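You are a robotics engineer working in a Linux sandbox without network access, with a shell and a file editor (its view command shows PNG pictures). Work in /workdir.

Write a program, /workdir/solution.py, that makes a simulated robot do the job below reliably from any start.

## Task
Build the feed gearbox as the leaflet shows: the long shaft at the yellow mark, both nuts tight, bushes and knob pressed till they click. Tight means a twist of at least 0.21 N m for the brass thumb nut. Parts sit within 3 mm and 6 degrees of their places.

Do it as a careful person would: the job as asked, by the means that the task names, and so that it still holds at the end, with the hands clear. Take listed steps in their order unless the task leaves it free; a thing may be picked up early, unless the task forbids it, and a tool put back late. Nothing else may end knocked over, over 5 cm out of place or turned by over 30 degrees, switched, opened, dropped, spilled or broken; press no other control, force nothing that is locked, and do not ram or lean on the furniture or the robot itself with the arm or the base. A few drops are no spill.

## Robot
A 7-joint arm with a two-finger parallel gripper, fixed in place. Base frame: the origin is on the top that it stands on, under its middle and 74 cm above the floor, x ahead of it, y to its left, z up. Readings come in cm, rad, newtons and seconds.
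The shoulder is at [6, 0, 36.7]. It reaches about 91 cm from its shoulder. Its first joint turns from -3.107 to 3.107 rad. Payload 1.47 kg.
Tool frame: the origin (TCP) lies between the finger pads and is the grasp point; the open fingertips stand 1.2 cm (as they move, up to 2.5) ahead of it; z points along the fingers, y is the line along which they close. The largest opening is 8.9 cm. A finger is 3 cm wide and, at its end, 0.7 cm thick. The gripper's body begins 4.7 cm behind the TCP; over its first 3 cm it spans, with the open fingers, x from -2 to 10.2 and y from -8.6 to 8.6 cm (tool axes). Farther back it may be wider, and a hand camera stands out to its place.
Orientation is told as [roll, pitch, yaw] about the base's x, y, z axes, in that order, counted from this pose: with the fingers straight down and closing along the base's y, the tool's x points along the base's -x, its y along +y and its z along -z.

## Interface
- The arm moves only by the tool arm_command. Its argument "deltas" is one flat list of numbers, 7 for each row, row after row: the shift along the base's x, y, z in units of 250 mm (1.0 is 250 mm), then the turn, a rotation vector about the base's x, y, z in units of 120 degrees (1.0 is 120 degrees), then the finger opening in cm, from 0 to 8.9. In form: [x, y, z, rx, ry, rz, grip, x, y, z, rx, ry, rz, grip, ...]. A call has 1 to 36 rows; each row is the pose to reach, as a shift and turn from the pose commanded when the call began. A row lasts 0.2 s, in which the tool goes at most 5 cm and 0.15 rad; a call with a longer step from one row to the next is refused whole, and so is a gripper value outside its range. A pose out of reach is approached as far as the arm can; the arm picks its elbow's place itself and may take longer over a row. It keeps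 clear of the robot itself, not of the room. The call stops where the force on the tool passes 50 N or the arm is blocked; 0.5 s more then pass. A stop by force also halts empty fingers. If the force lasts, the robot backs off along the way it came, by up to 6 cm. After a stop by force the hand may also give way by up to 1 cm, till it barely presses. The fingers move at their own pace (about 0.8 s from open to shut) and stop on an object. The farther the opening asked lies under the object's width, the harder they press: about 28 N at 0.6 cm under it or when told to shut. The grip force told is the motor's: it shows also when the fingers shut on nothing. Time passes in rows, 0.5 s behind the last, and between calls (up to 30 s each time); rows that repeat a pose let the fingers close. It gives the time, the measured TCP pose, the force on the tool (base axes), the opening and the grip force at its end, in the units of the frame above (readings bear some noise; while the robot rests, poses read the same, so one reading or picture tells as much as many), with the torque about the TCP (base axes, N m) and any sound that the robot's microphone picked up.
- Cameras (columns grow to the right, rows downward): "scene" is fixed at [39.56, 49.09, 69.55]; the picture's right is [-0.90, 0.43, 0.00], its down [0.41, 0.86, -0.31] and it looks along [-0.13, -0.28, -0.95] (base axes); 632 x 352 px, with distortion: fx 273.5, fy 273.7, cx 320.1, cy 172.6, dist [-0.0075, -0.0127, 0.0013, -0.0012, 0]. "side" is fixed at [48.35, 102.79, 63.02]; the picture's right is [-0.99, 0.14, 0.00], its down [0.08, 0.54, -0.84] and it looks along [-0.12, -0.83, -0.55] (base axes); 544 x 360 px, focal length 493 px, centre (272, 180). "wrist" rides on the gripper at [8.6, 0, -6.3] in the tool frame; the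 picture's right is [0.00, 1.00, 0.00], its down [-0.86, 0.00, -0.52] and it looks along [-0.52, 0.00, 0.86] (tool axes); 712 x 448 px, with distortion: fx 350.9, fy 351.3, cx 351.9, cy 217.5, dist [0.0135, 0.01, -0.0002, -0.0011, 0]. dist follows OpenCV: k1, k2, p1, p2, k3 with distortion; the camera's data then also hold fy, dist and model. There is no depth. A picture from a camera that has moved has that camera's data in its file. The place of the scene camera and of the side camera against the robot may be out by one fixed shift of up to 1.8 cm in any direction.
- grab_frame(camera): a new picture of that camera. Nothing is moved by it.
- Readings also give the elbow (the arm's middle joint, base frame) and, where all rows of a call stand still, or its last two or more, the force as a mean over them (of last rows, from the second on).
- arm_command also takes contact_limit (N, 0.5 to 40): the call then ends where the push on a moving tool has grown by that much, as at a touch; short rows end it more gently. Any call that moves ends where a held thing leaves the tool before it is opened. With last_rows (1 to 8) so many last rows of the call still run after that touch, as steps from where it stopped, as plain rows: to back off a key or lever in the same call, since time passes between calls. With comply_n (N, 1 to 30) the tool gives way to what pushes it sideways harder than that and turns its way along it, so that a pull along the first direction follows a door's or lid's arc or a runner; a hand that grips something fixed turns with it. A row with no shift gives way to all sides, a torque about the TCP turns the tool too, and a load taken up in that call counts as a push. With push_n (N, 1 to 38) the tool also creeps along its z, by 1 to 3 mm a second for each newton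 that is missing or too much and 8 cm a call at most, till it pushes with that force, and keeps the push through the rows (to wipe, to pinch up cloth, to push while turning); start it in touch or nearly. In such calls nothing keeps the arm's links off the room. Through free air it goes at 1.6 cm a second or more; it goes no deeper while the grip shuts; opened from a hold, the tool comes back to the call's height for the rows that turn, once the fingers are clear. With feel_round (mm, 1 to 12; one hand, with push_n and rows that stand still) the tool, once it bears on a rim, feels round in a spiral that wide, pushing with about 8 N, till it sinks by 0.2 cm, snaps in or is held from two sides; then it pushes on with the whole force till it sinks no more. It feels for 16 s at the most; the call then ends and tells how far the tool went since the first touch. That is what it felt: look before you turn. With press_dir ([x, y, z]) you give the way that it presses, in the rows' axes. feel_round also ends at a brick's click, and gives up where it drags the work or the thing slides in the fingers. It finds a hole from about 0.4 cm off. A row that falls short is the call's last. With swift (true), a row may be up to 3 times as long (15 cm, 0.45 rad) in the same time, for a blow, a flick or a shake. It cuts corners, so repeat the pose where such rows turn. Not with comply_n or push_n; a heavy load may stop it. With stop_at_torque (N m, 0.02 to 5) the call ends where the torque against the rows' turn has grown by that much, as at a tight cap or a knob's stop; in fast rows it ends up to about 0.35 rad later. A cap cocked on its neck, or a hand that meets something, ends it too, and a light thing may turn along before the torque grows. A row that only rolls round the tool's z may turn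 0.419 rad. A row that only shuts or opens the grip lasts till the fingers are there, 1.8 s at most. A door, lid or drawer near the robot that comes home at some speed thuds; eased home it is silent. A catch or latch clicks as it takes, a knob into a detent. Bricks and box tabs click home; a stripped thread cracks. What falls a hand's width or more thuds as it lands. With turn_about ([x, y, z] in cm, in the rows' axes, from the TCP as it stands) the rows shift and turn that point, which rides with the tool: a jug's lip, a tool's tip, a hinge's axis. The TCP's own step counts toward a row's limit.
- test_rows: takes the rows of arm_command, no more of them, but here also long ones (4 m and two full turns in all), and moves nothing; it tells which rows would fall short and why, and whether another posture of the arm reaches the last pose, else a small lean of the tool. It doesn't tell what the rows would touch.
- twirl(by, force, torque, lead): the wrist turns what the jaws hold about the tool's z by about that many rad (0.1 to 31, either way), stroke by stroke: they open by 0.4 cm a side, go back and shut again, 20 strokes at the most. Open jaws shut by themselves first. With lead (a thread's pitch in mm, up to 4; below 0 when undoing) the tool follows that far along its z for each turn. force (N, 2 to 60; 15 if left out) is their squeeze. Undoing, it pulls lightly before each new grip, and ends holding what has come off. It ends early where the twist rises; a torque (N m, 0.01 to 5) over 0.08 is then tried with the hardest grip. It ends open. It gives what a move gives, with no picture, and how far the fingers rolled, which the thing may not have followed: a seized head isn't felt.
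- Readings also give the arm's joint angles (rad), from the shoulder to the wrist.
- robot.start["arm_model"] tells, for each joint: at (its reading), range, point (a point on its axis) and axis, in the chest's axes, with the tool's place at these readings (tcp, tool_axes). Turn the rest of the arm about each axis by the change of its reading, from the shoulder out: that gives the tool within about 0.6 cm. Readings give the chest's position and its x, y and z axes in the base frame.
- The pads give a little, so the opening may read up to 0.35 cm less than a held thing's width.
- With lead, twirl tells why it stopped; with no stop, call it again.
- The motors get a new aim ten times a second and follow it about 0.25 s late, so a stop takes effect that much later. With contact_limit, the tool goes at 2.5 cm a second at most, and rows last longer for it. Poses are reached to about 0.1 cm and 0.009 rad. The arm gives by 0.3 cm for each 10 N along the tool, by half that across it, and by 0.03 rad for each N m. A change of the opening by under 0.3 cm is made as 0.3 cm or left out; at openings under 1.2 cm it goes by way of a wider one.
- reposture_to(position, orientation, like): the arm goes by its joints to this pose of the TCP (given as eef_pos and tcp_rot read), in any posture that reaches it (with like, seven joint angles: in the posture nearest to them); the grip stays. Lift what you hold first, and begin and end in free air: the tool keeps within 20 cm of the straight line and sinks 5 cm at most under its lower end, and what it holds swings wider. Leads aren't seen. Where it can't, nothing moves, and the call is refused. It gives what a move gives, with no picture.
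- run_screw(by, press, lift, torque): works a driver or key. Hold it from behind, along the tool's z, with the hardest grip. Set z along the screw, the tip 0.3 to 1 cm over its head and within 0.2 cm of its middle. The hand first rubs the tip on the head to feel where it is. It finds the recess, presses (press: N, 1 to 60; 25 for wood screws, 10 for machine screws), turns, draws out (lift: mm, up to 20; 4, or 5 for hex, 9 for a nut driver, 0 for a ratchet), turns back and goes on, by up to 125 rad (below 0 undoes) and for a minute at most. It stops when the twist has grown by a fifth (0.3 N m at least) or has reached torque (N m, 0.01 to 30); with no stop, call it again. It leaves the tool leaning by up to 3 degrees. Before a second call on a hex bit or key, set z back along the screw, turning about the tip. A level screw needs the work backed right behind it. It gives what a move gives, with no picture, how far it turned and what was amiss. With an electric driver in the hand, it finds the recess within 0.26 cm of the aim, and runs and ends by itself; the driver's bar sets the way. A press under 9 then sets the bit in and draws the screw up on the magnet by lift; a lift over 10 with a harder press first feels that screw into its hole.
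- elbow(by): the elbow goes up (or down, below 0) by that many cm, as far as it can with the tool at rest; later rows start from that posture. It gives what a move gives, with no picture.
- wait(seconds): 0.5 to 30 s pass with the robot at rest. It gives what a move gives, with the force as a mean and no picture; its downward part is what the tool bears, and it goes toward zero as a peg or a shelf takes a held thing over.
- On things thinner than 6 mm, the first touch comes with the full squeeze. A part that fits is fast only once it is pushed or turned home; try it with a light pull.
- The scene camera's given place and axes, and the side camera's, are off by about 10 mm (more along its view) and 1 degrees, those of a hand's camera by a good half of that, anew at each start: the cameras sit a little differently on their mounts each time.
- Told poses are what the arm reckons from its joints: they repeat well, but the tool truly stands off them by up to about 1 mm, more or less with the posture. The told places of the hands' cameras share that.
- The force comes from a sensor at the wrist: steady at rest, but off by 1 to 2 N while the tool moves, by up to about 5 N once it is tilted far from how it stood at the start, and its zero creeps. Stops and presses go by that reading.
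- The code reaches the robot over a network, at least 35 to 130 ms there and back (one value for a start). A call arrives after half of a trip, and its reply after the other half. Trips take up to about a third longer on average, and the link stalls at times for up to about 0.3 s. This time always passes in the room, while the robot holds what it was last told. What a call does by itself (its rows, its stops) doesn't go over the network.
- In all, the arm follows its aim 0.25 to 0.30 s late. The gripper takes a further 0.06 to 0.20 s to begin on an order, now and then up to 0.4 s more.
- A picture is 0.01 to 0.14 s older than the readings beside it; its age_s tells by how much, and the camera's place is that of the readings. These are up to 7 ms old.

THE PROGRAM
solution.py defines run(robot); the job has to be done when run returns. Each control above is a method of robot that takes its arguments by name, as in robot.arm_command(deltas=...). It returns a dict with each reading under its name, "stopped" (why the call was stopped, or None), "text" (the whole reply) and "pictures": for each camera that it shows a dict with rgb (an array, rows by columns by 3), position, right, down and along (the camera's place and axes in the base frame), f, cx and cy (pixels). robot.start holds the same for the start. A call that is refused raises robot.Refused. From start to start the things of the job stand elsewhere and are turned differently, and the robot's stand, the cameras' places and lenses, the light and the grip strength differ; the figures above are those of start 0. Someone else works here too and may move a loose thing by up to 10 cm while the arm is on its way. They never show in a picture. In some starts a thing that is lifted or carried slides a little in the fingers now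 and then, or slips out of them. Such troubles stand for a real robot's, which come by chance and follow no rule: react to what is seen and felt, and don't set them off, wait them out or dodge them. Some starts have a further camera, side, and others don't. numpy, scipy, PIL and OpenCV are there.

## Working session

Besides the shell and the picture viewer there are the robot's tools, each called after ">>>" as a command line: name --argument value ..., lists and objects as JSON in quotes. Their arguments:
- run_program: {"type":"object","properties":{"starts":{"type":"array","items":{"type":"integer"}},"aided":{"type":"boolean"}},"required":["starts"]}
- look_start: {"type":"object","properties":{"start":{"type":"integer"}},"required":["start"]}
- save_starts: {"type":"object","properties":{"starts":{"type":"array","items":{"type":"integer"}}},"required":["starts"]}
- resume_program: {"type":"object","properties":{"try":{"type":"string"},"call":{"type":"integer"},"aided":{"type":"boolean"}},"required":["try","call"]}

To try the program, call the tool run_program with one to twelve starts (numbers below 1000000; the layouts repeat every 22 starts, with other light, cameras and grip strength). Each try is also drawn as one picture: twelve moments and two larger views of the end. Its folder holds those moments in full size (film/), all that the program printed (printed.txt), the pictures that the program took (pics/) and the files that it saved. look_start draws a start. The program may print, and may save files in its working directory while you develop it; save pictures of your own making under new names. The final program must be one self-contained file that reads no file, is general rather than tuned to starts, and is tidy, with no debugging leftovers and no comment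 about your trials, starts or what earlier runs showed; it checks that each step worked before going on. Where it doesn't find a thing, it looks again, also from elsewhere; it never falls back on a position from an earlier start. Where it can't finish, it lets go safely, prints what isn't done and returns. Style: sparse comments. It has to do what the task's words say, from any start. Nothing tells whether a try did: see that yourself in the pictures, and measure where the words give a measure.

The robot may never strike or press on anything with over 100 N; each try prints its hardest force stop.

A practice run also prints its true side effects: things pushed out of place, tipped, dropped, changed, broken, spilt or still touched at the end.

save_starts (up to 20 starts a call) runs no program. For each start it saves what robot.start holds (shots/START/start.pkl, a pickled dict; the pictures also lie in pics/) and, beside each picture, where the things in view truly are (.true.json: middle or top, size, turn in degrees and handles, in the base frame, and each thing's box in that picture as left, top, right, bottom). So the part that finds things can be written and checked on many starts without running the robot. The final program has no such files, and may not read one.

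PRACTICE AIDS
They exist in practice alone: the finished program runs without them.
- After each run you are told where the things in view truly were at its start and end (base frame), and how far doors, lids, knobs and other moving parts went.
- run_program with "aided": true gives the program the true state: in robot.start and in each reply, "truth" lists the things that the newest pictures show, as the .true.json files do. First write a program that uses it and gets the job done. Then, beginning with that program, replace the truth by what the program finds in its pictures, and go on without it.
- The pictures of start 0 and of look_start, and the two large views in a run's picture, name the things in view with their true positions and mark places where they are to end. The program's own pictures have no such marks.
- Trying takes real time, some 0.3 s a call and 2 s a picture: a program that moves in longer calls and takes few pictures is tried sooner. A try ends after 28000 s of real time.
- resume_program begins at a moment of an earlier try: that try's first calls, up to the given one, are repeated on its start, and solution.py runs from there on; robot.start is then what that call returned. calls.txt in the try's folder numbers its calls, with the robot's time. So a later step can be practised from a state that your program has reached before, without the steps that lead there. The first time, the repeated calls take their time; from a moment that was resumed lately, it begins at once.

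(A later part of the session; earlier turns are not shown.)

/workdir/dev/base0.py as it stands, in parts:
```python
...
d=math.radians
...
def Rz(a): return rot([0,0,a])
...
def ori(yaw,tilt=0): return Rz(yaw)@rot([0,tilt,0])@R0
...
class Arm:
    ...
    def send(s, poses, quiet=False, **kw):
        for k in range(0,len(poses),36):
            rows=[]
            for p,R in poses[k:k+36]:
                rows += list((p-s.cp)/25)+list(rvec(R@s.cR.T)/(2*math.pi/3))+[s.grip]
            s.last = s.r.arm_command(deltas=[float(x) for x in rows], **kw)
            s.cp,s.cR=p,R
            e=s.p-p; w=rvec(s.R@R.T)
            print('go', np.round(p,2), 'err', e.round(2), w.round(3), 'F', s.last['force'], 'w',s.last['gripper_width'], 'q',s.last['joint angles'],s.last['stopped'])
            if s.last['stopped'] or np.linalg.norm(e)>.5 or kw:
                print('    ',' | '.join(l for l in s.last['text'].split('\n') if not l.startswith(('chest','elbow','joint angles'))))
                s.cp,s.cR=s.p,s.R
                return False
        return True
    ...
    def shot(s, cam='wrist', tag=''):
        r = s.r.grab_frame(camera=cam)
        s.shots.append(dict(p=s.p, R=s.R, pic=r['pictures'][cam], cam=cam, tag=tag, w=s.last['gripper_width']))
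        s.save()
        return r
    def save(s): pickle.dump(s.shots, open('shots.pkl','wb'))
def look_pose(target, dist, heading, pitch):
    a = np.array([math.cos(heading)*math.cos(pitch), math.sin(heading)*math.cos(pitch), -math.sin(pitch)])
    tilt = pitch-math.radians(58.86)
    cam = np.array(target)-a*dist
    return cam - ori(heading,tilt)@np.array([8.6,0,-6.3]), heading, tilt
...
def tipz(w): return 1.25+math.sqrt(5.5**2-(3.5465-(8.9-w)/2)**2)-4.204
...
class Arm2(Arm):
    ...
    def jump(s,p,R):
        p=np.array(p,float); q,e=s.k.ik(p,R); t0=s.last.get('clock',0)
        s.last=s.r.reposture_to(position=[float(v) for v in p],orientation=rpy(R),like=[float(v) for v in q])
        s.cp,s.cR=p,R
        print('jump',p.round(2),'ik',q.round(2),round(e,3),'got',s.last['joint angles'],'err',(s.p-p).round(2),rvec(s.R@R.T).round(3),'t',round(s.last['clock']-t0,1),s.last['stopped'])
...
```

```bash
cd /workdir; cat runs/005_start0/printed.txt | grep -v '^go' | sed 's/  */ /g; s/wrist_torque/T/; s/gripper_width/w/; s/grip_force/gf/; s/clock: //; s/eef_pos: //' | cut -c1-300
```

```text
jump [57.68 38.25 16. ] ik [ 0.64 0.77 -0. 1.41 0. 0.96 -0.15] 0.0 got [0.634, 0.771, 0.005, 1.41, -0.005, 0.956, -0.141] err [0.02 0.02 0.04] [-0. -0.003 -0.004] t 2.7 None
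fingers 3.6 5.0 | [57.69, 38.26, 16.0] | force: [-0.1, 0.0, -0.1] | mean force: [-0.17, -0.07, -0.08] | T: [0.0, -0.02, 0.0] | w: 3.55 | gf: 0.0
fingers 0 8.4 | [57.7, 38.26, 4.17] | force: [0.0, -0.1, -0.2] | mean force: [0.04, -0.16, -0.24] | T: [0.0, 0.01, -0.01] | w: 2.4 | gf: 27.7
jump [42.7 25.12 14. ] ik [0.6 0.25 0. 2.34 0. 0.55 1.39] 0.0 got [0.614, 0.25, -0.014, 2.339, 0.016, 0.555, 1.374] err [-0.05 0.01 0.01] [ 0.002 0.005 -0. ] t 2.5 None
2.6 15.1 | [42.69, 25.09, 6.79] | force: [0.2, 0.1, -0.4] | mean force: [0.19, -0.02, -0.45] | T: [-0.01, 0.03, -0.01] | w: 2.4 | gf: 28.2
2.45 16.5 | [42.71, 25.1, 6.68] | force: [0.6, 0.0, 0.3] | mean force: [0.44, -0.12, 0.19] | T: [0.03, 0.01, -0.01] | w: 2.4 | gf: 27.7
2.3 17.9 | [42.74, 25.1, 6.49] | force: [1.2, 0.0, -0.5] | mean force: [1.09, 0.08, -0.34] | T: [0.03, 0.0, -0.01] | w: 2.4 | gf: 27.7
2.15 19.3 | [42.73, 25.12, 6.34] | force: [0.5, 0.1, -0.4] | mean force: [0.67, 0.12, -0.3] | T: [0.03, 0.0, -0.01] | w: 2.4 | gf: 27.8
2.0 20.7 | [42.72, 25.12, 6.2] | force: [0.1, -0.2, -0.4] | mean force: [0.24, -0.07, -0.39] | T: [0.03, 0.0, -0.01] | w: 2.4 | gf: 27.7
1.85 22.1 | [42.74, 25.14, 5.99] | force: [0.1, -0.4, -0.3] | mean force: [0.23, -0.24, -0.34] | T: [0.06, 0.0, 0.0] | w: 2.4 | gf: 28.2
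1.7 23.5 | [42.75, 25.11, 5.88] | force: [0.4, -0.3, -0.5] | mean force: [0.32, -0.14, -0.45] | T: [0.04, 0.04, 0.0] | w: 2.4 | gf: 27.4
1.55 24.9 | [42.74, 25.11, 5.76] | force: [0.3, -0.1, -0.5] | mean force: [0.24, -0.21, -0.64] | T: [0.03, 0.03, -0.01] | w: 2.4 | gf: 27.5
1.4 26.3 | [42.72, 25.11, 5.64] | force: [0.3, -0.1, -0.8] | mean force: [0.19, -0.04, -0.84] | T: [0.02, 0.0, -0.01] | w: 2.4 | gf: 27.7
1.25 27.7 | [42.72, 25.08, 5.47] | force: [-0.7, -1.1, 1.2] | mean force: [-0.55, -0.89, 0.83] | T: [0.11, -0.07, 0.0] | w: 2.4 | gf: 27.6
1.1 29.1 | [42.72, 25.09, 5.44] | force: [-2.5, -2.4, 4.3] | mean force: [-2.08, -1.94, 4.05] | T: [0.24, -0.2, -0.01] | w: 2.4 | gf: 27.5
0.95 30.6 | [42.71, 25.09, 5.43] | force: [-2.5, -3.6, 6.2] | mean force: [-2.44, -3.63, 6.94] | T: [0.35, -0.3, -0.05] | w: 2.4 | gf: 27.5
0.8 32.0 | [42.74, 25.08, 5.38] | force: [-4.1, -3.6, 13.3] | mean force: [-4.57, -4.07, 9.97] | T: [0.25, -0.22, -0.02] | w: 2.4 | gf: 27.6
0.65 33.4 | [42.72, 25.06, 5.33] | force: [-6.8, -4.9, 12.2] | mean force: [-5.73, -4.78, 12.17] | T: [0.53, -0.61, -0.03] | w: 2.4 | gf: 28.2
fingers 3.4 35.7 | [42.52, 24.91, 5.32] | force: [-4.0, -4.0, 3.3] | mean force: [-3.45, -3.51, 2.92] | T: [0.22, -0.24, 0.0] | w: 3.28 | gf: 0.0
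fingers 0 38.8 | [42.73, 25.11, 7.81] | force: [0.0, 0.0, 0.1] | mean force: [-0.01, 0.03, 0.05] | T: [0.0, 0.01, -0.01] | w: 0.0 | gf: 22.6
4.0 41.2 | [42.71, 25.18, 6.4] | force: [0.3, -0.1, 0.2] | mean force: [0.21, 0.0, 0.15] | T: [0.01, 0.04, -0.02] | w: 0.0 | gf: 22.2
3.85 42.6 | [42.66, 25.13, 6.27] | force: [0.1, -0.1, 0.0] | mean force: [0.07, -0.07, 0.04] | T: [0.01, 0.01, -0.01] | w: 0.0 | gf: 22.7
3.7 44.1 | [42.69, 25.14, 6.09] | force: [0.0, -0.1, 0.1] | mean force: [-0.03, -0.09, 0.19] | T: [0.01, 0.0, -0.01] | w: 0.0 | gf: 22.8
3.55 45.5 | [42.69, 25.13, 6.0] | force: [0.2, -0.2, 0.1] | mean force: [0.2, -0.08, 0.0] | T: [0.02, 0.03, -0.01] | w: 0.0 | gf: 22.4
3.4 46.9 | [42.7, 25.16, 5.86] | force: [0.1, 0.1, 2.1] | mean force: [-0.05, -0.04, 1.22] | T: [-0.01, 0.01, -0.01] | w: 0.0 | gf: 21.6
3.25 48.3 | [42.72, 25.17, 5.85] | force: [-0.8, -0.5, 5.2] | mean force: [-0.8, -0.47, 5.17] | T: [-0.03, 0.04, -0.01] | w: 0.0 | gf: 22.3
3.1 49.7 | [42.73, 25.18, 5.85] | force: [-1.8, -1.1, 7.6] | mean force: [-1.75, -1.11, 7.74] | T: [-0.06, 0.06, -0.01] | w: 0.0 | gf: 22.2
2.95 51.1 | [42.73, 25.18, 5.84] | force: [-2.9, -1.1, 11.9] | mean force: [-2.91, -1.18, 11.77] | T: [-0.06, 0.07, -0.01] | w: 0.0 | gf: 21.6
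 52.5 | [42.73, 25.18, 5.84] | tcp_rot: [-0.002, 0.0, 2.358] | force: [-3.9, -1.7, 14.3] | mean force: [-3.76, -1.71, 14.28] | T: [-0.07, 0.08, -0.01] | w: 0.0 | gf: 21.6 | joints allow a turn about the tool's z of: [2.443, -5.236]
2.8 52.5 | [42.73, 25.18, 5.84] | force: [-3.9, -1.7, 14.3] | mean force: [-3.76, -1.71, 14.28] | T: [-0.07, 0.08, -0.01] | w: 0.0 | gf: 21.6
 53.9 | [42.72, 25.2, 5.73] | tcp_rot: [0.0, -0.002, 2.356] | force: [-9.8, -5.8, 31.5] | mean force: [-9.76, -5.86, 31.42] | T: [-0.15, 0.27, -0.13] | w: 0.0 | gf: 21.6 | joints allow a turn about the tool's z of: [2.443, -5.236] | heard: snap
2.65 53.9 | [42.72, 25.2, 5.73] | force: [-9.8, -5.8, 31.5] | mean force: [-9.76, -5.86, 31.42] | T: [-0.15, 0.27, -0.13] | w: 0.0 | gf: 21.6 | heard: snap
 54.9 | [42.65, 25.11, 5.76] | tcp_rot: [0.002, 0.0, 2.358] | force: [-2.7, -1.8, 4.8] | mean force: [-15.76, -9.3, 47.85] | T: [-0.03, 0.02, -0.02] | w: 0.0 | gf: 22.4 | joints allow a turn about the tool's z of: [2.443, -5.236] | stops so far: 1, the hardest at 54 N | stopped in row 3: the force o
2.5 54.9 | [42.65, 25.11, 5.76] | force: [-2.7, -1.8, 4.8] | mean force: [-15.76, -9.3, 47.85] | T: [-0.03, 0.02, -0.02] | w: 0.0 | gf: 22.4 | stops so far: 1, the hardest at 54 N | stopped in row 3: the force on the tool passed its limit at 54 N (the readings are from after the stop); the commanded
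fingers 8.9 58.7 | [42.72, 25.21, 13.67] | force: [0.0, 0.0, -0.1] | mean force: [0.0, -0.03, -0.04] | T: [0.0, 0.0, -0.01] | w: 8.87 | gf: 0.0 | stops so far: 1, the hardest at 54 N
jump [18.2 5.5 16. ] ik [ 0.42 -0.49 -0. 3.02 0. 1.05 0. ] 0.0 got [0.419, -0.497, 0.007, 3.019, 0.005, 1.052, 0.005] err [-0.05 0.02 -0.01] [-0.001 -0.004 -0.002] t 2.4 None
jump [15. -4.2 14. ] ik [-0.44 -0.3 -0. 3. -0. 1.05 -0. ] 0.0 got [-0.428, -0.305, -0.012, 3.005, -0.005, 1.052, 0.005] err [ 0.01 -0.02 0.01] [-0.001 -0. -0.002] t 1.8 None
 66.2 | [14.95, -4.19, 12.34] | tcp_rot: [0.003, -0.61, 2.705] | force: [0.0, -0.2, -0.4] | T: [0.04, 0.02, 0.0] | w: 8.87 | gf: 0.1 | out of reach, approached as far as the arm can: row 1 (row 1: the arm would meet the robot's body; short by 0.8 cm and 0.0 rad) | joints allow a turn about the tool'
jump [68.9 46.2 12. ] ik [ 0.63 1.1 -0. 1.1 -0. 0.5 0.01] 0.0 got [0.625, 1.103, 0.014, 1.103, -0.03, 0.496, 0.024] err [ 0.04 -0.05 0.04] [ 0.002 -0.003 -0.002] t 3.7 None
```

```bash
cd /workdir && cat dev/base0.py > solution.py && cat >> solution.py <<'EOF'
import re
def run(robot):
    a = Arm2(robot)
    for head,tilt,y in [(180,0,-4),(180,-15,-4),(180,-25,-4),(180,-33,-4),(180,-25,10),(180,-25,-14),(150,-30,-14),(25,30,-4),(25,45,-4),(25,55,-4),(-25,45,10),(90,0,-4)]:
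        R=ori(d(head),d(tilt))
        a.jump([33,y,22],R)
        for w in (3.2,6.6):
          for given in (0,1):
            if given==0 and w!=3.2: continue
            a.grip=w
            if given: a.last=robot.arm_command(deltas=[0,0,0,0,0,0,w])
            tip=lambda x: np.array([x,y,.3+1.5*abs(math.sin(d(tilt)))])-R[:,2]*tipz(w)
            ps=[tip(x) for x in [30]+list(np.arange(27,10,-.5))]
            rows=[]
            for p in ps: rows+=list((p-a.cp)/25)+[0,0,0,w]
            t=robot.test_rows(deltas=[float(v) for v in rows])['text']
            k=re.search(r'row (\d+): ([^;]*); short by ([\d.]+)',t)
            print('PROBE',head,tilt,y,w,given, (27.5-.5*(int(k[1])-1),k[2],k[3]) if k else t)
        a.last=robot.arm_command(deltas=[0,0,0,0,0,0,8.9]); a.grip=8.9
EOF
```

```text
(no output)
```

>>> run_program --starts '[0]' --aided true

```text
start 0: the program ran to its end; ended at 79 s after 84 calls; force stops 0; side effects: none; picture: runs/006_start0/film.png
truly, at the start (base frame, cm): long gear shaft middle [62.2, 33.2, 5.1], turned -135.0 degrees; shaft washer middle [32.5, 3.5, 2.1], turned -135.0 degrees; short gear shaft middle [65.6, 36.6, 4.0], turned -135.0 degrees; shaft washer middle [28.6, -0.3, 2.1], turned -135.0 degrees; short gear shaft middle [58.8, 29.9, 4.0], turned -135.0 degrees; shaft washer middle [24.7, -4.2, 2.1], turned -135.0 degrees; small gear middle [26.5, 18.8, 0.8], turned -117.0 degrees; large gear middle [18.2, 5.5, 0.8], turned -172.0 degrees; small gear middle [48.3, 35.8, 0.8], turned 136.0 degrees; large gear middle [37.9, 7.8, 0.8], turned -36.0 degrees; gear spacer middle [44.4, 19.3, 0.8], turned -43.0 degrees; gear spacer middle [54.4, 17.6, 0.8], turned 134.0 degrees; gear bridge middle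 [32.4, 33.4, 0.5], turned -162.0 degrees; flanged bush middle [68.9, 46.2, 1.2], turned 105.0 degrees; flanged bush middle [57.7, 38.2, 1.2], turned -163.0 degrees; flanged bush middle [48.9, 23.5, 1.2], turned 72.0 degrees
truly, at the end (base frame, cm): long gear shaft middle [62.2, 33.2, 5.1], turned -135.0 degrees; shaft washer middle [32.5, 3.5, 2.1], turned -135.0 degrees; short gear shaft middle [65.6, 36.6, 4.0], turned -135.0 degrees; shaft washer middle [28.6, -0.3, 2.1], turned -135.0 degrees; short gear shaft middle [58.8, 29.9, 4.0], turned -135.0 degrees; shaft washer middle [24.7, -4.2, 2.1], turned -135.0 degrees; small gear middle [26.5, 18.8, 0.8], turned -117.0 degrees; large gear middle [18.2, 5.5, 0.8], turned -172.0 degrees; small gear middle [48.3, 35.8, 0.8], turned 136.0 degrees; large gear middle [37.9, 7.8, 0.8], turned -36.0 degrees; gear spacer middle [44.4, 19.3, 0.8], turned -43.0 degrees; gear spacer middle [54.4, 17.6, 0.8], turned 134.0 degrees; gear bridge middle [32.4, 33.4, 0.5], turned -162.0 degrees; flanged bush middle [68.9, 46.2, 1.2], turned 105.0 degrees; flanged bush middle [57.7, 38.2, 1.2], turned -163.0 degrees; flanged bush middle [48.9, 23.5, 1.2], turned 72.0 degrees
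25 -14 6.6 1 (12.5, "the arm would meet the robot's body", '0.3')
jump [ 33. -14.  22.] ik [-0.49  0.04  0.    2.31  0.02  1.31  0.02] 0.0 got [-0.396, 0.04, -0.094, 2.311, 0.021, 1.314, 0.023] err [ 0.05 -0.01  0.02] [0. 0. 0.] t 1.2 None
PROBE 150 -30 -14 3.2 0 (10.5, "the arm would meet the robot's body", '0.4')
PROBE 150 -30 -14 3.2 1 (10.5, "the arm would meet the robot's body", '0.7')
PROBE 150 -30 -14 6.6 1 (10.5, "the arm would meet the robot's body", '0.7')
jump [33. -4. 22.] ik [ 0.02 -0.1  -0.    2.48 -0.21  1.26  2.84] 0.0 got [-0.024, -0.099, 0.042, 2.477, -0.209, 1.257, 2.838] err [-0.01  0.02 -0.01] [ 0.001  0.002 -0.   ] t 4.0 None
PROBE 25 30 -4 3.2 0 (16.0, "the arm would meet the robot's body", '0.7')
PROBE 25 30 -4 3.2 1 (16.0, "the arm would meet the robot's body", '0.7')
PROBE 25 30 -4 6.6 1 (16.5, "the arm would meet the robot's body", '0.3')
jump [33. -4. 22.] ik [ 0.07  0.13 -0.    2.29 -0.25  1.48  2.9 ] 0.0 got [0.002, 0.126, 0.072, 2.288, -0.257, 1.485, 2.908] err [-0.02 -0.02  0.03] [ 0.003  0.001 -0.002] t 1.1 None
PROBE 25 45 -4 3.2 0 (14.0, "the arm would meet the robot's body", '0.5')
PROBE 25 45 -4 3.2 1 (14.0, "the arm would meet the robot's body", '0.5')
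PROBE 25 45 -4 6.6 1 (14.5, "the arm would meet the robot's body", '0.3')
jump [33. -4. 22.] ik [ 0.1   0.28 -0.    2.17 -0.27  1.63  2.93] 0.0 got [0.108, 0.272, -0.007, 2.169, -0.271, 1.627, 2.932] err [-0.02  0.    0.01] [-0.002 -0.004 -0.004] t 1.2 None
PROBE 25 55 -4 3.2 0 (13.0, "the arm would meet the robot's body", '0.4')
PROBE 25 55 -4 3.2 1 (12.5, "the arm would meet the robot's body", '0.3')
PROBE 25 55 -4 6.6 1 (13.0, "the arm would meet the robot's body", '0.8')
jump [33. 10. 22.] ik [ 0.07  0.12  0.    2.3   0.35  1.45 -2.81] 0.001 got [-0.026, 0.119, 0.094, 2.3, 0.344, 1.442, -2.801] err [-0.01 -0.06  0.03] [-0.003 -0.002 -0.006] t 7.2 None
PROBE -25 45 10 3.2 0 (12.5, "the arm would meet the robot's body", '0.7')
PROBE -25 45 10 3.2 1 (12.5, "the arm would meet the robot's body", '0.3')
PROBE -25 45 10 6.6 1 (12.5, "the arm would meet the robot's body", '0.6')
jump [33. -4. 22.] ik [-0.15 -0.54  0.    2.87 -0.    0.81  1.42] 0.0 got [-0.162, -0.546, 0.014, 2.871, 0.01, 0.812, 1.412] err [-0.05 -0.04  0.02] [ 0.    -0.005  0.001] t 5.5 None
PROBE 90 0 -4 3.2 0 (22.0, "the arm would meet the robot's body", '0.6')
PROBE 90 0 -4 3.2 1 (20.0, "the arm would meet the robot's body", '0.6')
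PROBE 90 0 -4 6.6 1 (21.5, "the arm would meet the robot's body", '0.4')
```

```bash
cd /workdir; grep PROBE runs/006_start0/printed.txt | cut -c1-200
```

```text
PROBE 180 0 -4 3.2 0 (19.0, "the arm would meet the robot's body", '0.6')
PROBE 180 0 -4 3.2 1 (19.0, "the arm would meet the robot's body", '0.6')
PROBE 180 0 -4 6.6 1 (19.0, "the arm would meet the robot's body", '0.6')
PROBE 180 -15 -4 3.2 0 (16.5, "the arm would meet the robot's body", '0.3')
PROBE 180 -15 -4 3.2 1 (16.5, "the arm would meet the robot's body", '0.3')
PROBE 180 -15 -4 6.6 1 (16.5, "the arm would meet the robot's body", '0.4')
PROBE 180 -25 -4 3.2 0 (14.0, "the arm would meet the robot's body", '0.5')
PROBE 180 -25 -4 3.2 1 (14.0, "the arm would meet the robot's body", '0.5')
PROBE 180 -25 -4 6.6 1 (14.0, "the arm would meet the robot's body", '0.7')
PROBE 180 -33 -4 3.2 0 (12.5, "the arm would meet the robot's body", '0.4')
PROBE 180 -33 -4 3.2 1 (12.5, "the arm would meet the robot's body", '0.4')
PROBE 180 -33 -4 6.6 1 (12.5, "the arm would meet the robot's body", '0.6')
PROBE 180 -25 10 3.2 0 (12.0, "the arm would meet the robot's body", '0.6')
PROBE 180 -25 10 3.2 1 (12.0, "the arm would meet the robot's body", '0.7')
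PROBE 180 -25 10 6.6 1 (12.5, "the arm would meet the robot's body", '0.3')
PROBE 180 -25 -14 3.2 0 (12.0, "the arm would meet the robot's body", '0.6')
PROBE 180 -25 -14 3.2 1 (12.0, "the arm would meet the robot's body", '0.7')
PROBE 180 -25 -14 6.6 1 (12.5, "the arm would meet the robot's body", '0.3')
PROBE 150 -30 -14 3.2 0 (10.5, "the arm would meet the robot's body", '0.4')
PROBE 150 -30 -14 3.2 1 (10.5, "the arm would meet the robot's body", '0.7')
PROBE 150 -30 -14 6.6 1 (10.5, "the arm would meet the robot's body", '0.7')
PROBE 25 30 -4 3.2 0 (16.0, "the arm would meet the robot's body", '0.7')
PROBE 25 30 -4 3.2 1 (16.0, "the arm would meet the robot's body", '0.7')
PROBE 25 30 -4 6.6 1 (16.5, "the arm would meet the robot's body", '0.3')
PROBE 25 45 -4 3.2 0 (14.0, "the arm would meet the robot's body", '0.5')
PROBE 25 45 -4 3.2 1 (14.0, "the arm would meet the robot's body", '0.5')
PROBE 25 45 -4 6.6 1 (14.5, "the arm would meet the robot's body", '0.3')
PROBE 25 55 -4 3.2 0 (13.0, "the arm would meet the robot's body", '0.4')
PROBE 25 55 -4 3.2 1 (12.5, "the arm would meet the robot's body", '0.3')
PROBE 25 55 -4 6.6 1 (13.0, "the arm would meet the robot's body", '0.8')
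PROBE -25 45 10 3.2 0 (12.5, "the arm would meet the robot's body", '0.7')
PROBE -25 45 10 3.2 1 (12.5, "the arm would meet the robot's body", '0.3')
PROBE -25 45 10 6.6 1 (12.5, "the arm would meet the robot's body", '0.6')
PROBE 90 0 -4 3.2 0 (22.0, "the arm would meet the robot's body", '0.6')
PROBE 90 0 -4 3.2 1 (20.0, "the arm would meet the robot's body", '0.6')
PROBE 90 0 -4 6.6 1 (21.5, "the arm would meet the robot's body", '0.4')
```

```bash
cd /workdir && cat dev/base0.py > solution.py && cat >> solution.py <<'EOF'
def run(robot):
    a = Arm2(robot)
    def cam(c,h,t,tag):
        R=ori(h,t); a.jump(np.array(c)-R@[8.6,0,-6.3],R); r=a.shot(tag=tag); a.shots[-1]['truth']=r['truth']; a.save(); return r
    T=list(robot.start['truth'])
    az=d(20); r=cam([6+48*math.cos(az),48*math.sin(az),48],az+math.pi,d(20),'first'); T+=r['truth']
    L=[t for t in T if t['name']=='long gear shaft'][0]; y=d(L['yaw']+180); c=np.array(L['centre'][:2])-Rz(y)[:2,:2]@[23.5,-8.05]
    P=lambda u,v,z: np.r_[c+Rz(y)[:2,:2]@[u,v],z]
    for h,t,dist in [(90,0,21),(180,10,24),(270,0,21)]:
        p,hh,tt=look_pose(P(0,0,2.6),dist,y+d(h),d(58.86+t)); a.jump(p,ori(hh,tt)); a.shot(tag='cal')
    for u,v,h,t in [(-8,4,180,0),(-2,4,180,28),(15,4,180,31),(33,4,180,31),(10,18,270,25),(-10,-6,90,20)]:
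        cam(P(u,v,40),y+d(h),d(t),'survey')
    pickle.dump((c,y,robot.start),open('meta.pkl','wb'))
EOF
python3 - <<'EOF'
import json,glob,numpy as np,math
out={}
for i in range(20):
    d={}
    for f in glob.glob(f'/workdir/shots/{i}/pics/*.true.json'):
        for t in json.load(open(f))['things']: d[(t['name'],tuple(t['centre']))]=t
    L=[t for t in d.values() if t['name']=='long gear shaft'][0]; y=math.radians(L['yaw']+180); R=np.array([[math.cos(y),-math.sin(y)],[math.sin(y),math.cos(y)]]); c=L['centre'][:2]-R@[23.5,-8.05]
    for t in d.values(): out.setdefault(t['name'],[]).append((t['centre'][:2]-c)@R)
for k,v in out.items(): print(k,np.min(v,0).round(0),np.max(v,0).round(0))
EOF
```

```text
long gear shaft [23. -8.] [24. -8.]
shaft washer [-30.  -8.] [-18.  -8.]
short gear shaft [19. -8.] [28. -8.]
small gear [-23.  -6.] [25. 19.]
large gear [-32. -11.] [-5. 10.]
gear spacer [-36. -17.] [36. 23.]
gear bridge [-15. -13.] [ 7. 18.]
flanged bush [  3. -16.] [40. 15.]
```

>>> run_program --starts '[1,2,4,6,7,8,13,15,16,18,19,14]' --aided true

```text
start 1: the program ran to its end; ended at 26 s after 20 calls; force stops 0; side effects: none; picture: runs/007_start1/film.png
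truly, at the start (base frame, cm): long gear shaft middle [62.2, 33.2, 5.1], turned -135.0 degrees; shaft washer middle [32.5, 3.5, 2.1], turned -135.0 degrees; short gear shaft middle [65.6, 36.6, 4.0], turned -135.0 degrees; shaft washer middle [28.6, -0.3, 2.1], turned -135.0 degrees; short gear shaft middle [58.8, 29.9, 4.0], turned -135.0 degrees; shaft washer middle [24.7, -4.2, 2.1], turned -135.0 degrees; small gear middle [22.5, 27.8, 0.8], turned -138.0 degrees; large gear middle [18.6, 8.4, 0.8], turned -123.0 degrees; small gear middle [50.8, 41.0, 0.8], turned -38.0 degrees; large gear middle [28.7, 11.7, 0.8], turned -159.0 degrees; gear spacer middle [58.6, 50.0, 0.8], turned -163.0 degrees; gear spacer middle [15.0, -4.2, 0.8], turned 134.0 degrees; gear bridge middle [33.7, 34.4, 0.5], turned 78.0 degrees; flanged bush middle [78.3, 37.4, 1.2], turned 117.0 degrees; flanged bush middle [68.4, 33.2, 1.2], turned -159.0 degrees; flanged bush middle [54.1, 26.2, 1.2], turned 51.0 degrees
truly, at the end (base frame, cm): long gear shaft middle [62.2, 33.2, 5.1], turned -135.0 degrees; shaft washer middle [32.5, 3.5, 2.1], turned -135.0 degrees; short gear shaft middle [65.6, 36.6, 4.0], turned -135.0 degrees; shaft washer middle [28.6, -0.3, 2.1], turned -135.0 degrees; short gear shaft middle [58.8, 29.9, 4.0], turned -135.0 degrees; shaft washer middle [24.7, -4.2, 2.1], turned -135.0 degrees; small gear middle [22.5, 27.8, 0.8], turned -138.0 degrees; large gear middle [18.6, 8.4, 0.8], turned -123.0 degrees; small gear middle [50.8, 41.0, 0.8], turned -38.0 degrees; large gear middle [28.7, 11.7, 0.8], turned -159.0 degrees; gear spacer middle [58.6, 50.0, 0.8], turned -163.0 degrees; gear spacer middle [15.0, -4.2, 0.8], turned 134.0 degrees; gear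 bridge middle [33.7, 34.4, 0.5], turned 78.0 degrees; flanged bush middle [78.3, 37.4, 1.2], turned 117.0 degrees; flanged bush middle [68.4, 33.2, 1.2], turned -159.0 degrees; flanged bush middle [54.1, 26.2, 1.2], turned 51.0 degrees
jump [45.54 14.39 39.14] ik [ 0.35 -0.46 -0.    2.41  0.    0.84 -0.  ] 0.0 got [0.33, -0.457, 0.017, 2.41, 0.007, 0.838, -0.003] err [-0.01 -0.05  0.01] [-0.001 -0.002 -0.004] t 2.9 None
jump [41.49 20.68 14.27] ik [ 0.53  0.16 -0.    2.47 -0.    0.52  1.31] 0.001 got [0.457, 0.157, 0.068, 2.468, -0.021, 0.518, 1.328] err [-0.07 -0.03 -0.07] [ 0.  0. -0.] t 2.3 None
jump [40.8  23.18 17.29] ik [ 0.58  0.03  0.    2.58  0.1   0.36 -0.29] 0.0 got [0.459, 0.028, 0.124, 2.578, 0.084, 0.368, -0.276] err [-0.02  0.04 -0.02] [-0.002  0.003 -0.002] t 2.7 None
jump [38.29 23.87 14.27] ik [ 0.64  0.13 -0.    2.5  -0.    0.51 -1.72] 0.0 got [0.579, 0.134, 0.058, 2.496, -0.019, 0.515, -1.707] err [-0.04  0.05  0.01] [-0.004  0.001  0.005] t 2.4 None
jump [25.32 13.37 33.7 ] ik [ 0.6  -0.88 -0.    2.7  -0.    1.32 -0.18] 0.0 got [0.588, -0.88, 0.016, 2.705, 0.009, 1.314, -0.187] err [-0.    0.01 -0.05] [-0.002 -0.005 -0.002] t 2.6 None
jump [32.37 20.41 30.4 ] ik [ 0.63 -0.82 -0.    2.96  0.14  0.53 -0.26] 0.0 got [0.635, -0.82, -0.005, 2.953, 0.143, 0.536, -0.26] err [ 0.02 -0.    0.03] [0.002 0.007 0.001] t 1.7 None
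jump [44.75 32.79 30.17] ik [ 0.71 -0.11 -0.    2.47  0.17  0.24 -0.23] 0.0 got [0.681, -0.108, 0.026, 2.47, 0.182, 0.248, -0.243] err [-0.   -0.03 -0.04] [-0.001  0.001  0.002] t 1.7 None
jump [57.48 45.52 30.17] ik [ 0.72  0.44  0.    1.76  0.08  0.41 -0.13] 0.0 got [0.693, 0.438, 0.03, 1.754, 0.058, 0.412, -0.117] err [ 0.01  0.04 -0.  ] [-0.     0.     0.001] t 1.8 None
jump [37.86 38.45 30.66] ik [ 0.7   0.14  0.    1.97  0.49  1.12 -1.89] 0.0 got [0.595, 0.141, 0.112, 1.97, 0.471, 1.117, -1.881] err [-0.04  0.01  0.01] [0.001 0.001 0.003] t 2.8 None
jump [32.87 15.15 31.14] ik [ 0.75 -0.58  0.    2.64 -0.39  1.1   1.72] 0.0 got [0.749, -0.583, -0.005, 2.646, -0.396, 1.091, 1.716] err [0.05 0.02 0.01] [ 0.006 -0.003  0.002] t 4.9 None

start 2: the program ran to its end; ended at 26 s after 20 calls; force stops 0; side effects: none; picture: runs/007_start2/film.png
truly, at the start (base frame, cm): long gear shaft middle [62.2, 33.2, 5.1], turned -135.0 degrees; shaft washer middle [32.5, 3.5, 2.1], turned -135.0 degrees; short gear shaft middle [65.6, 36.6, 4.0], turned -135.0 degrees; shaft washer middle [28.6, -0.3, 2.1], turned -135.0 degrees; short gear shaft middle [58.8, 29.9, 4.0], turned -135.0 degrees; shaft washer middle [24.7, -4.2, 2.1], turned -135.0 degrees; small gear middle [20.3, 14.9, 0.8], turned 152.0 degrees; large gear middle [23.3, 5.3, 0.8], turned -60.0 degrees; small gear middle [51.1, 35.0, 0.8], turned 18.0 degrees; large gear middle [29.6, 10.9, 0.8], turned -117.0 degrees; gear spacer middle [31.4, 46.5, 0.8], turned -165.0 degrees; gear spacer middle [44.6, 18.9, 0.8], turned -124.0 degrees; gear bridge middle [32.3, 32.2, 0.5], turned -172.0 degrees; flanged bush middle [72.1, 36.1, 1.2], turned -139.0 degrees; flanged bush middle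 [49.9, 40.9, 1.2], turned -132.0 degrees; flanged bush middle [51.7, 16.0, 1.2], turned -127.0 degrees
truly, at the end (base frame, cm): long gear shaft middle [62.2, 33.2, 5.1], turned -135.0 degrees; shaft washer middle [32.5, 3.5, 2.1], turned -135.0 degrees; short gear shaft middle [65.6, 36.6, 4.0], turned -135.0 degrees; shaft washer middle [28.6, -0.3, 2.1], turned -135.0 degrees; short gear shaft middle [58.8, 29.9, 4.0], turned -135.0 degrees; shaft washer middle [24.7, -4.2, 2.1], turned -135.0 degrees; small gear middle [20.3, 14.9, 0.8], turned 152.0 degrees; large gear middle [23.3, 5.3, 0.8], turned -60.0 degrees; small gear middle [51.1, 35.0, 0.8], turned 18.0 degrees; large gear middle [29.6, 10.9, 0.8], turned -117.0 degrees; gear spacer middle [31.4, 46.5, 0.8], turned -165.0 degrees; gear spacer middle [44.6, 18.9, 0.8], turned -124.0 degrees; gear bridge middle [32.3, 32.2, 0.5], turned -172.0 degrees; flanged bush middle [72.1, 36.1, 1.2], turned -139.0 degrees; flanged bush middle [49.9, 40.9, 1.2], turned -132.0 degrees; flanged bush middle [51.7, 16.0, 1.2], turned -127.0 degrees
jump [45.54 14.39 39.14] ik [ 0.35 -0.46 -0.    2.41  0.    0.84 -0.  ] 0.0 got [0.353, -0.456, -0.003, 2.407, -0.002, 0.841, 0.005] err [-0.01  0.    0.03] [ 0.002  0.001 -0.003] t 2.6 None
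jump [41.49 20.68 14.27] ik [ 0.53  0.16 -0.    2.47  0.    0.52  1.31] 0.001 got [0.464, 0.155, 0.063, 2.47, -0.023, 0.517, 1.332] err [-0.06  0.01 -0.03] [-0.    -0.003 -0.   ] t 2.4 None
jump [40.8  23.18 17.29] ik [ 0.58  0.03  0.    2.58  0.1   0.37 -0.29] 0.0 got [0.483, 0.03, 0.099, 2.578, 0.091, 0.367, -0.286] err [ 0.05 -0.   -0.03] [-0.001  0.001  0.   ] t 2.6 None
jump [38.29 23.87 14.27] ik [ 0.64  0.13 -0.    2.5   0.    0.51 -1.72] 0.0 got [0.581, 0.133, 0.054, 2.499, -0.019, 0.511, -1.707] err [0.02 0.03 0.02] [-0.001 -0.001  0.003] t 2.5 None
jump [25.32 13.37 33.7 ] ik [ 0.6  -0.88 -0.    2.7   0.    1.32 -0.18] 0.0 got [0.59, -0.881, 0.016, 2.704, 0.009, 1.316, -0.187] err [-0.01  0.05  0.02] [-0.001 -0.004 -0.002] t 2.6 None
jump [32.37 20.41 30.4 ] ik [ 0.63 -0.82 -0.    2.96  0.14  0.53 -0.26] 0.0 got [0.63, -0.822, 0.002, 2.957, 0.15, 0.525, -0.265] err [ 0.04  0.02 -0.05] [ 0.002 -0.     0.001] t 1.7 None
jump [44.75 32.79 30.17] ik [ 0.71 -0.11 -0.    2.47  0.17  0.24 -0.23] 0.0 got [0.668, -0.106, 0.037, 2.464, 0.176, 0.253, -0.237] err [ 0.06  0.02 -0.03] [-0.003  0.005 -0.001] t 1.7 None
jump [57.48 45.52 30.17] ik [ 0.72  0.44  0.    1.75  0.08  0.41 -0.13] 0.0 got [0.684, 0.438, 0.04, 1.751, 0.045, 0.419, -0.106] err [ 0.02 -0.03 -0.08] [-0.004  0.004  0.   ] t 1.7 None
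jump [37.86 38.45 30.66] ik [ 0.7   0.14  0.    1.97  0.49  1.12 -1.89] 0.0 got [0.634, 0.14, 0.068, 1.97, 0.48, 1.119, -1.887] err [-0.    0.01  0.03] [0.003 0.003 0.   ] t 2.8 None
jump [32.87 15.15 31.14] ik [ 0.75 -0.58  0.    2.64 -0.39  1.1   1.72] 0.0 got [0.749, -0.578, -0.002, 2.642, -0.396, 1.096, 1.721] err [-0.02  0.03 -0.04] [ 0.     0.    -0.002] t 5.0 None

start 4: the program ran to its end; ended at 28 s after 20 calls; force stops 0; side effects: none; picture: runs/007_start4/film.png
truly, at the start (base frame, cm): long gear shaft middle [72.4, -15.5, 5.1], turned 180.0 degrees; shaft washer middle [30.4, -15.5, 2.1], turned 180.0 degrees; short gear shaft middle [77.2, -15.5, 4.1], turned 180.0 degrees; shaft washer middle [24.9, -15.5, 2.1], turned 180.0 degrees; short gear shaft middle [67.6, -15.5, 4.1], turned 180.0 degrees; shaft washer middle [19.4, -15.5, 2.1], turned 180.0 degrees; small gear middle [26.3, -1.1, 0.8], turned -35.0 degrees; large gear middle [16.8, -5.8, 0.8], turned -147.0 degrees; small gear middle [62.9, -7.1, 0.8], turned -17.0 degrees; large gear middle [43.9, -18.7, 0.8], turned 64.0 degrees; gear spacer middle [71.5, 1.8, 0.8], turned 13.0 degrees; gear spacer middle [58.8, 12.3, 0.8], turned -78.0 degrees; gear bridge middle [47.4, 1.8, 0.5], turned 170.0 degrees; flanged bush middle [85.8, -11.0, 1.2], turned 159.0 degrees; flanged bush middle [65.5, -1.1, 1.2], turned 82.0 degrees; flanged bush middle [69.4, -5.5, 1.2], turned -98.0 degrees
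truly, at the end (base frame, cm): long gear shaft middle [72.4, -15.5, 5.1], turned 180.0 degrees; shaft washer middle [30.4, -15.5, 2.1], turned 180.0 degrees; short gear shaft middle [77.2, -15.5, 4.1], turned 180.0 degrees; shaft washer middle [24.9, -15.5, 2.1], turned 180.0 degrees; short gear shaft middle [67.6, -15.5, 4.1], turned 180.0 degrees; shaft washer middle [19.4, -15.5, 2.1], turned 180.0 degrees; small gear middle [26.3, -1.1, 0.8], turned -35.0 degrees; large gear middle [16.8, -5.8, 0.8], turned -147.0 degrees; small gear middle [62.9, -7.1, 0.8], turned -17.0 degrees; large gear middle [43.9, -18.7, 0.8], turned 64.0 degrees; gear spacer middle [71.5, 1.8, 0.8], turned 13.0 degrees; gear spacer middle [58.8, 12.3, 0.8], turned -78.0 degrees; gear bridge middle [47.4, 1.8, 0.5], turned 170.0 degrees; flanged bush middle [85.8, -11.0, 1.2], turned 159.0 degrees; flanged bush middle [65.5, -1.1, 1.2], turned 82.0 degrees; flanged bush middle [69.4, -5.5, 1.2], turned -98.0 degrees
jump [45.54 14.39 39.14] ik [ 0.35 -0.45 -0.    2.41  0.    0.84 -0.  ] 0.0 got [0.347, -0.457, 0.003, 2.41, -0.003, 0.84, 0.003] err [-0.03  0.    0.  ] [-0.004 -0.001 -0.001] t 4.3 None
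jump [48.9  -9.71 14.27] ik [-0.22  0.23 -0.    2.35 -0.    0.55  1.35] 0.0 got [-0.175, 0.229, -0.047, 2.36, 0.021, 0.55, 1.333] err [-0.01 -0.01  0.03] [-0.    -0.002 -0.002] t 2.4 None
jump [50.18 -7.45 17.29] ik [-0.17  0.11  0.    2.47  0.08  0.39 -0.24] 0.0 got [-0.25, 0.106, 0.075, 2.477, 0.061, 0.387, -0.236] err [-0.04 -0.07  0.05] [ 0.    -0.     0.006] t 2.7 None
jump [48.9  -5.19 14.27] ik [-0.12  0.21 -0.    2.38 -0.    0.54 -1.69] 0.0 got [-0.148, 0.209, 0.028, 2.391, -0.01, 0.538, -1.684] err [-0.02  0.01 -0.  ] [ 0.    -0.004  0.001] t 2.5 None
jump [32.3  -3.45 33.7 ] ik [-0.13 -0.74 -0.    2.63 -0.    1.25 -0.13] 0.001 got [-0.127, -0.75, -0.003, 2.637, -0.002, 1.251, -0.127] err [-0.05 -0.    0.03] [-0.    -0.001 -0.004] t 2.7 None
jump [42.26 -3.45 30.4 ] ik [-0.11 -0.66  0.    2.87  0.12  0.44 -0.2 ] 0.0 got [-0.094, -0.658, -0.016, 2.875, 0.106, 0.443, -0.195] err [-0.   -0.   -0.08] [0.004 0.002 0.001] t 1.8 None
jump [59.77 -3.45 30.17] ik [-0.06 -0.01  0.    2.36  0.13  0.25 -0.18] 0.0 got [-0.058, -0.009, -0.003, 2.358, 0.127, 0.26, -0.176] err [ 0.03  0.06 -0.05] [-0.     0.005  0.002] t 1.6 None
jump [77.77 -3.45 30.17] ik [-0.05  0.54  0.    1.59  0.06  0.47 -0.1 ] 0.0 got [-0.042, 0.541, -0.014, 1.587, 0.073, 0.478, -0.108] err [ 0.03 -0.03  0.05] [-0.     0.005  0.002] t 1.7 None
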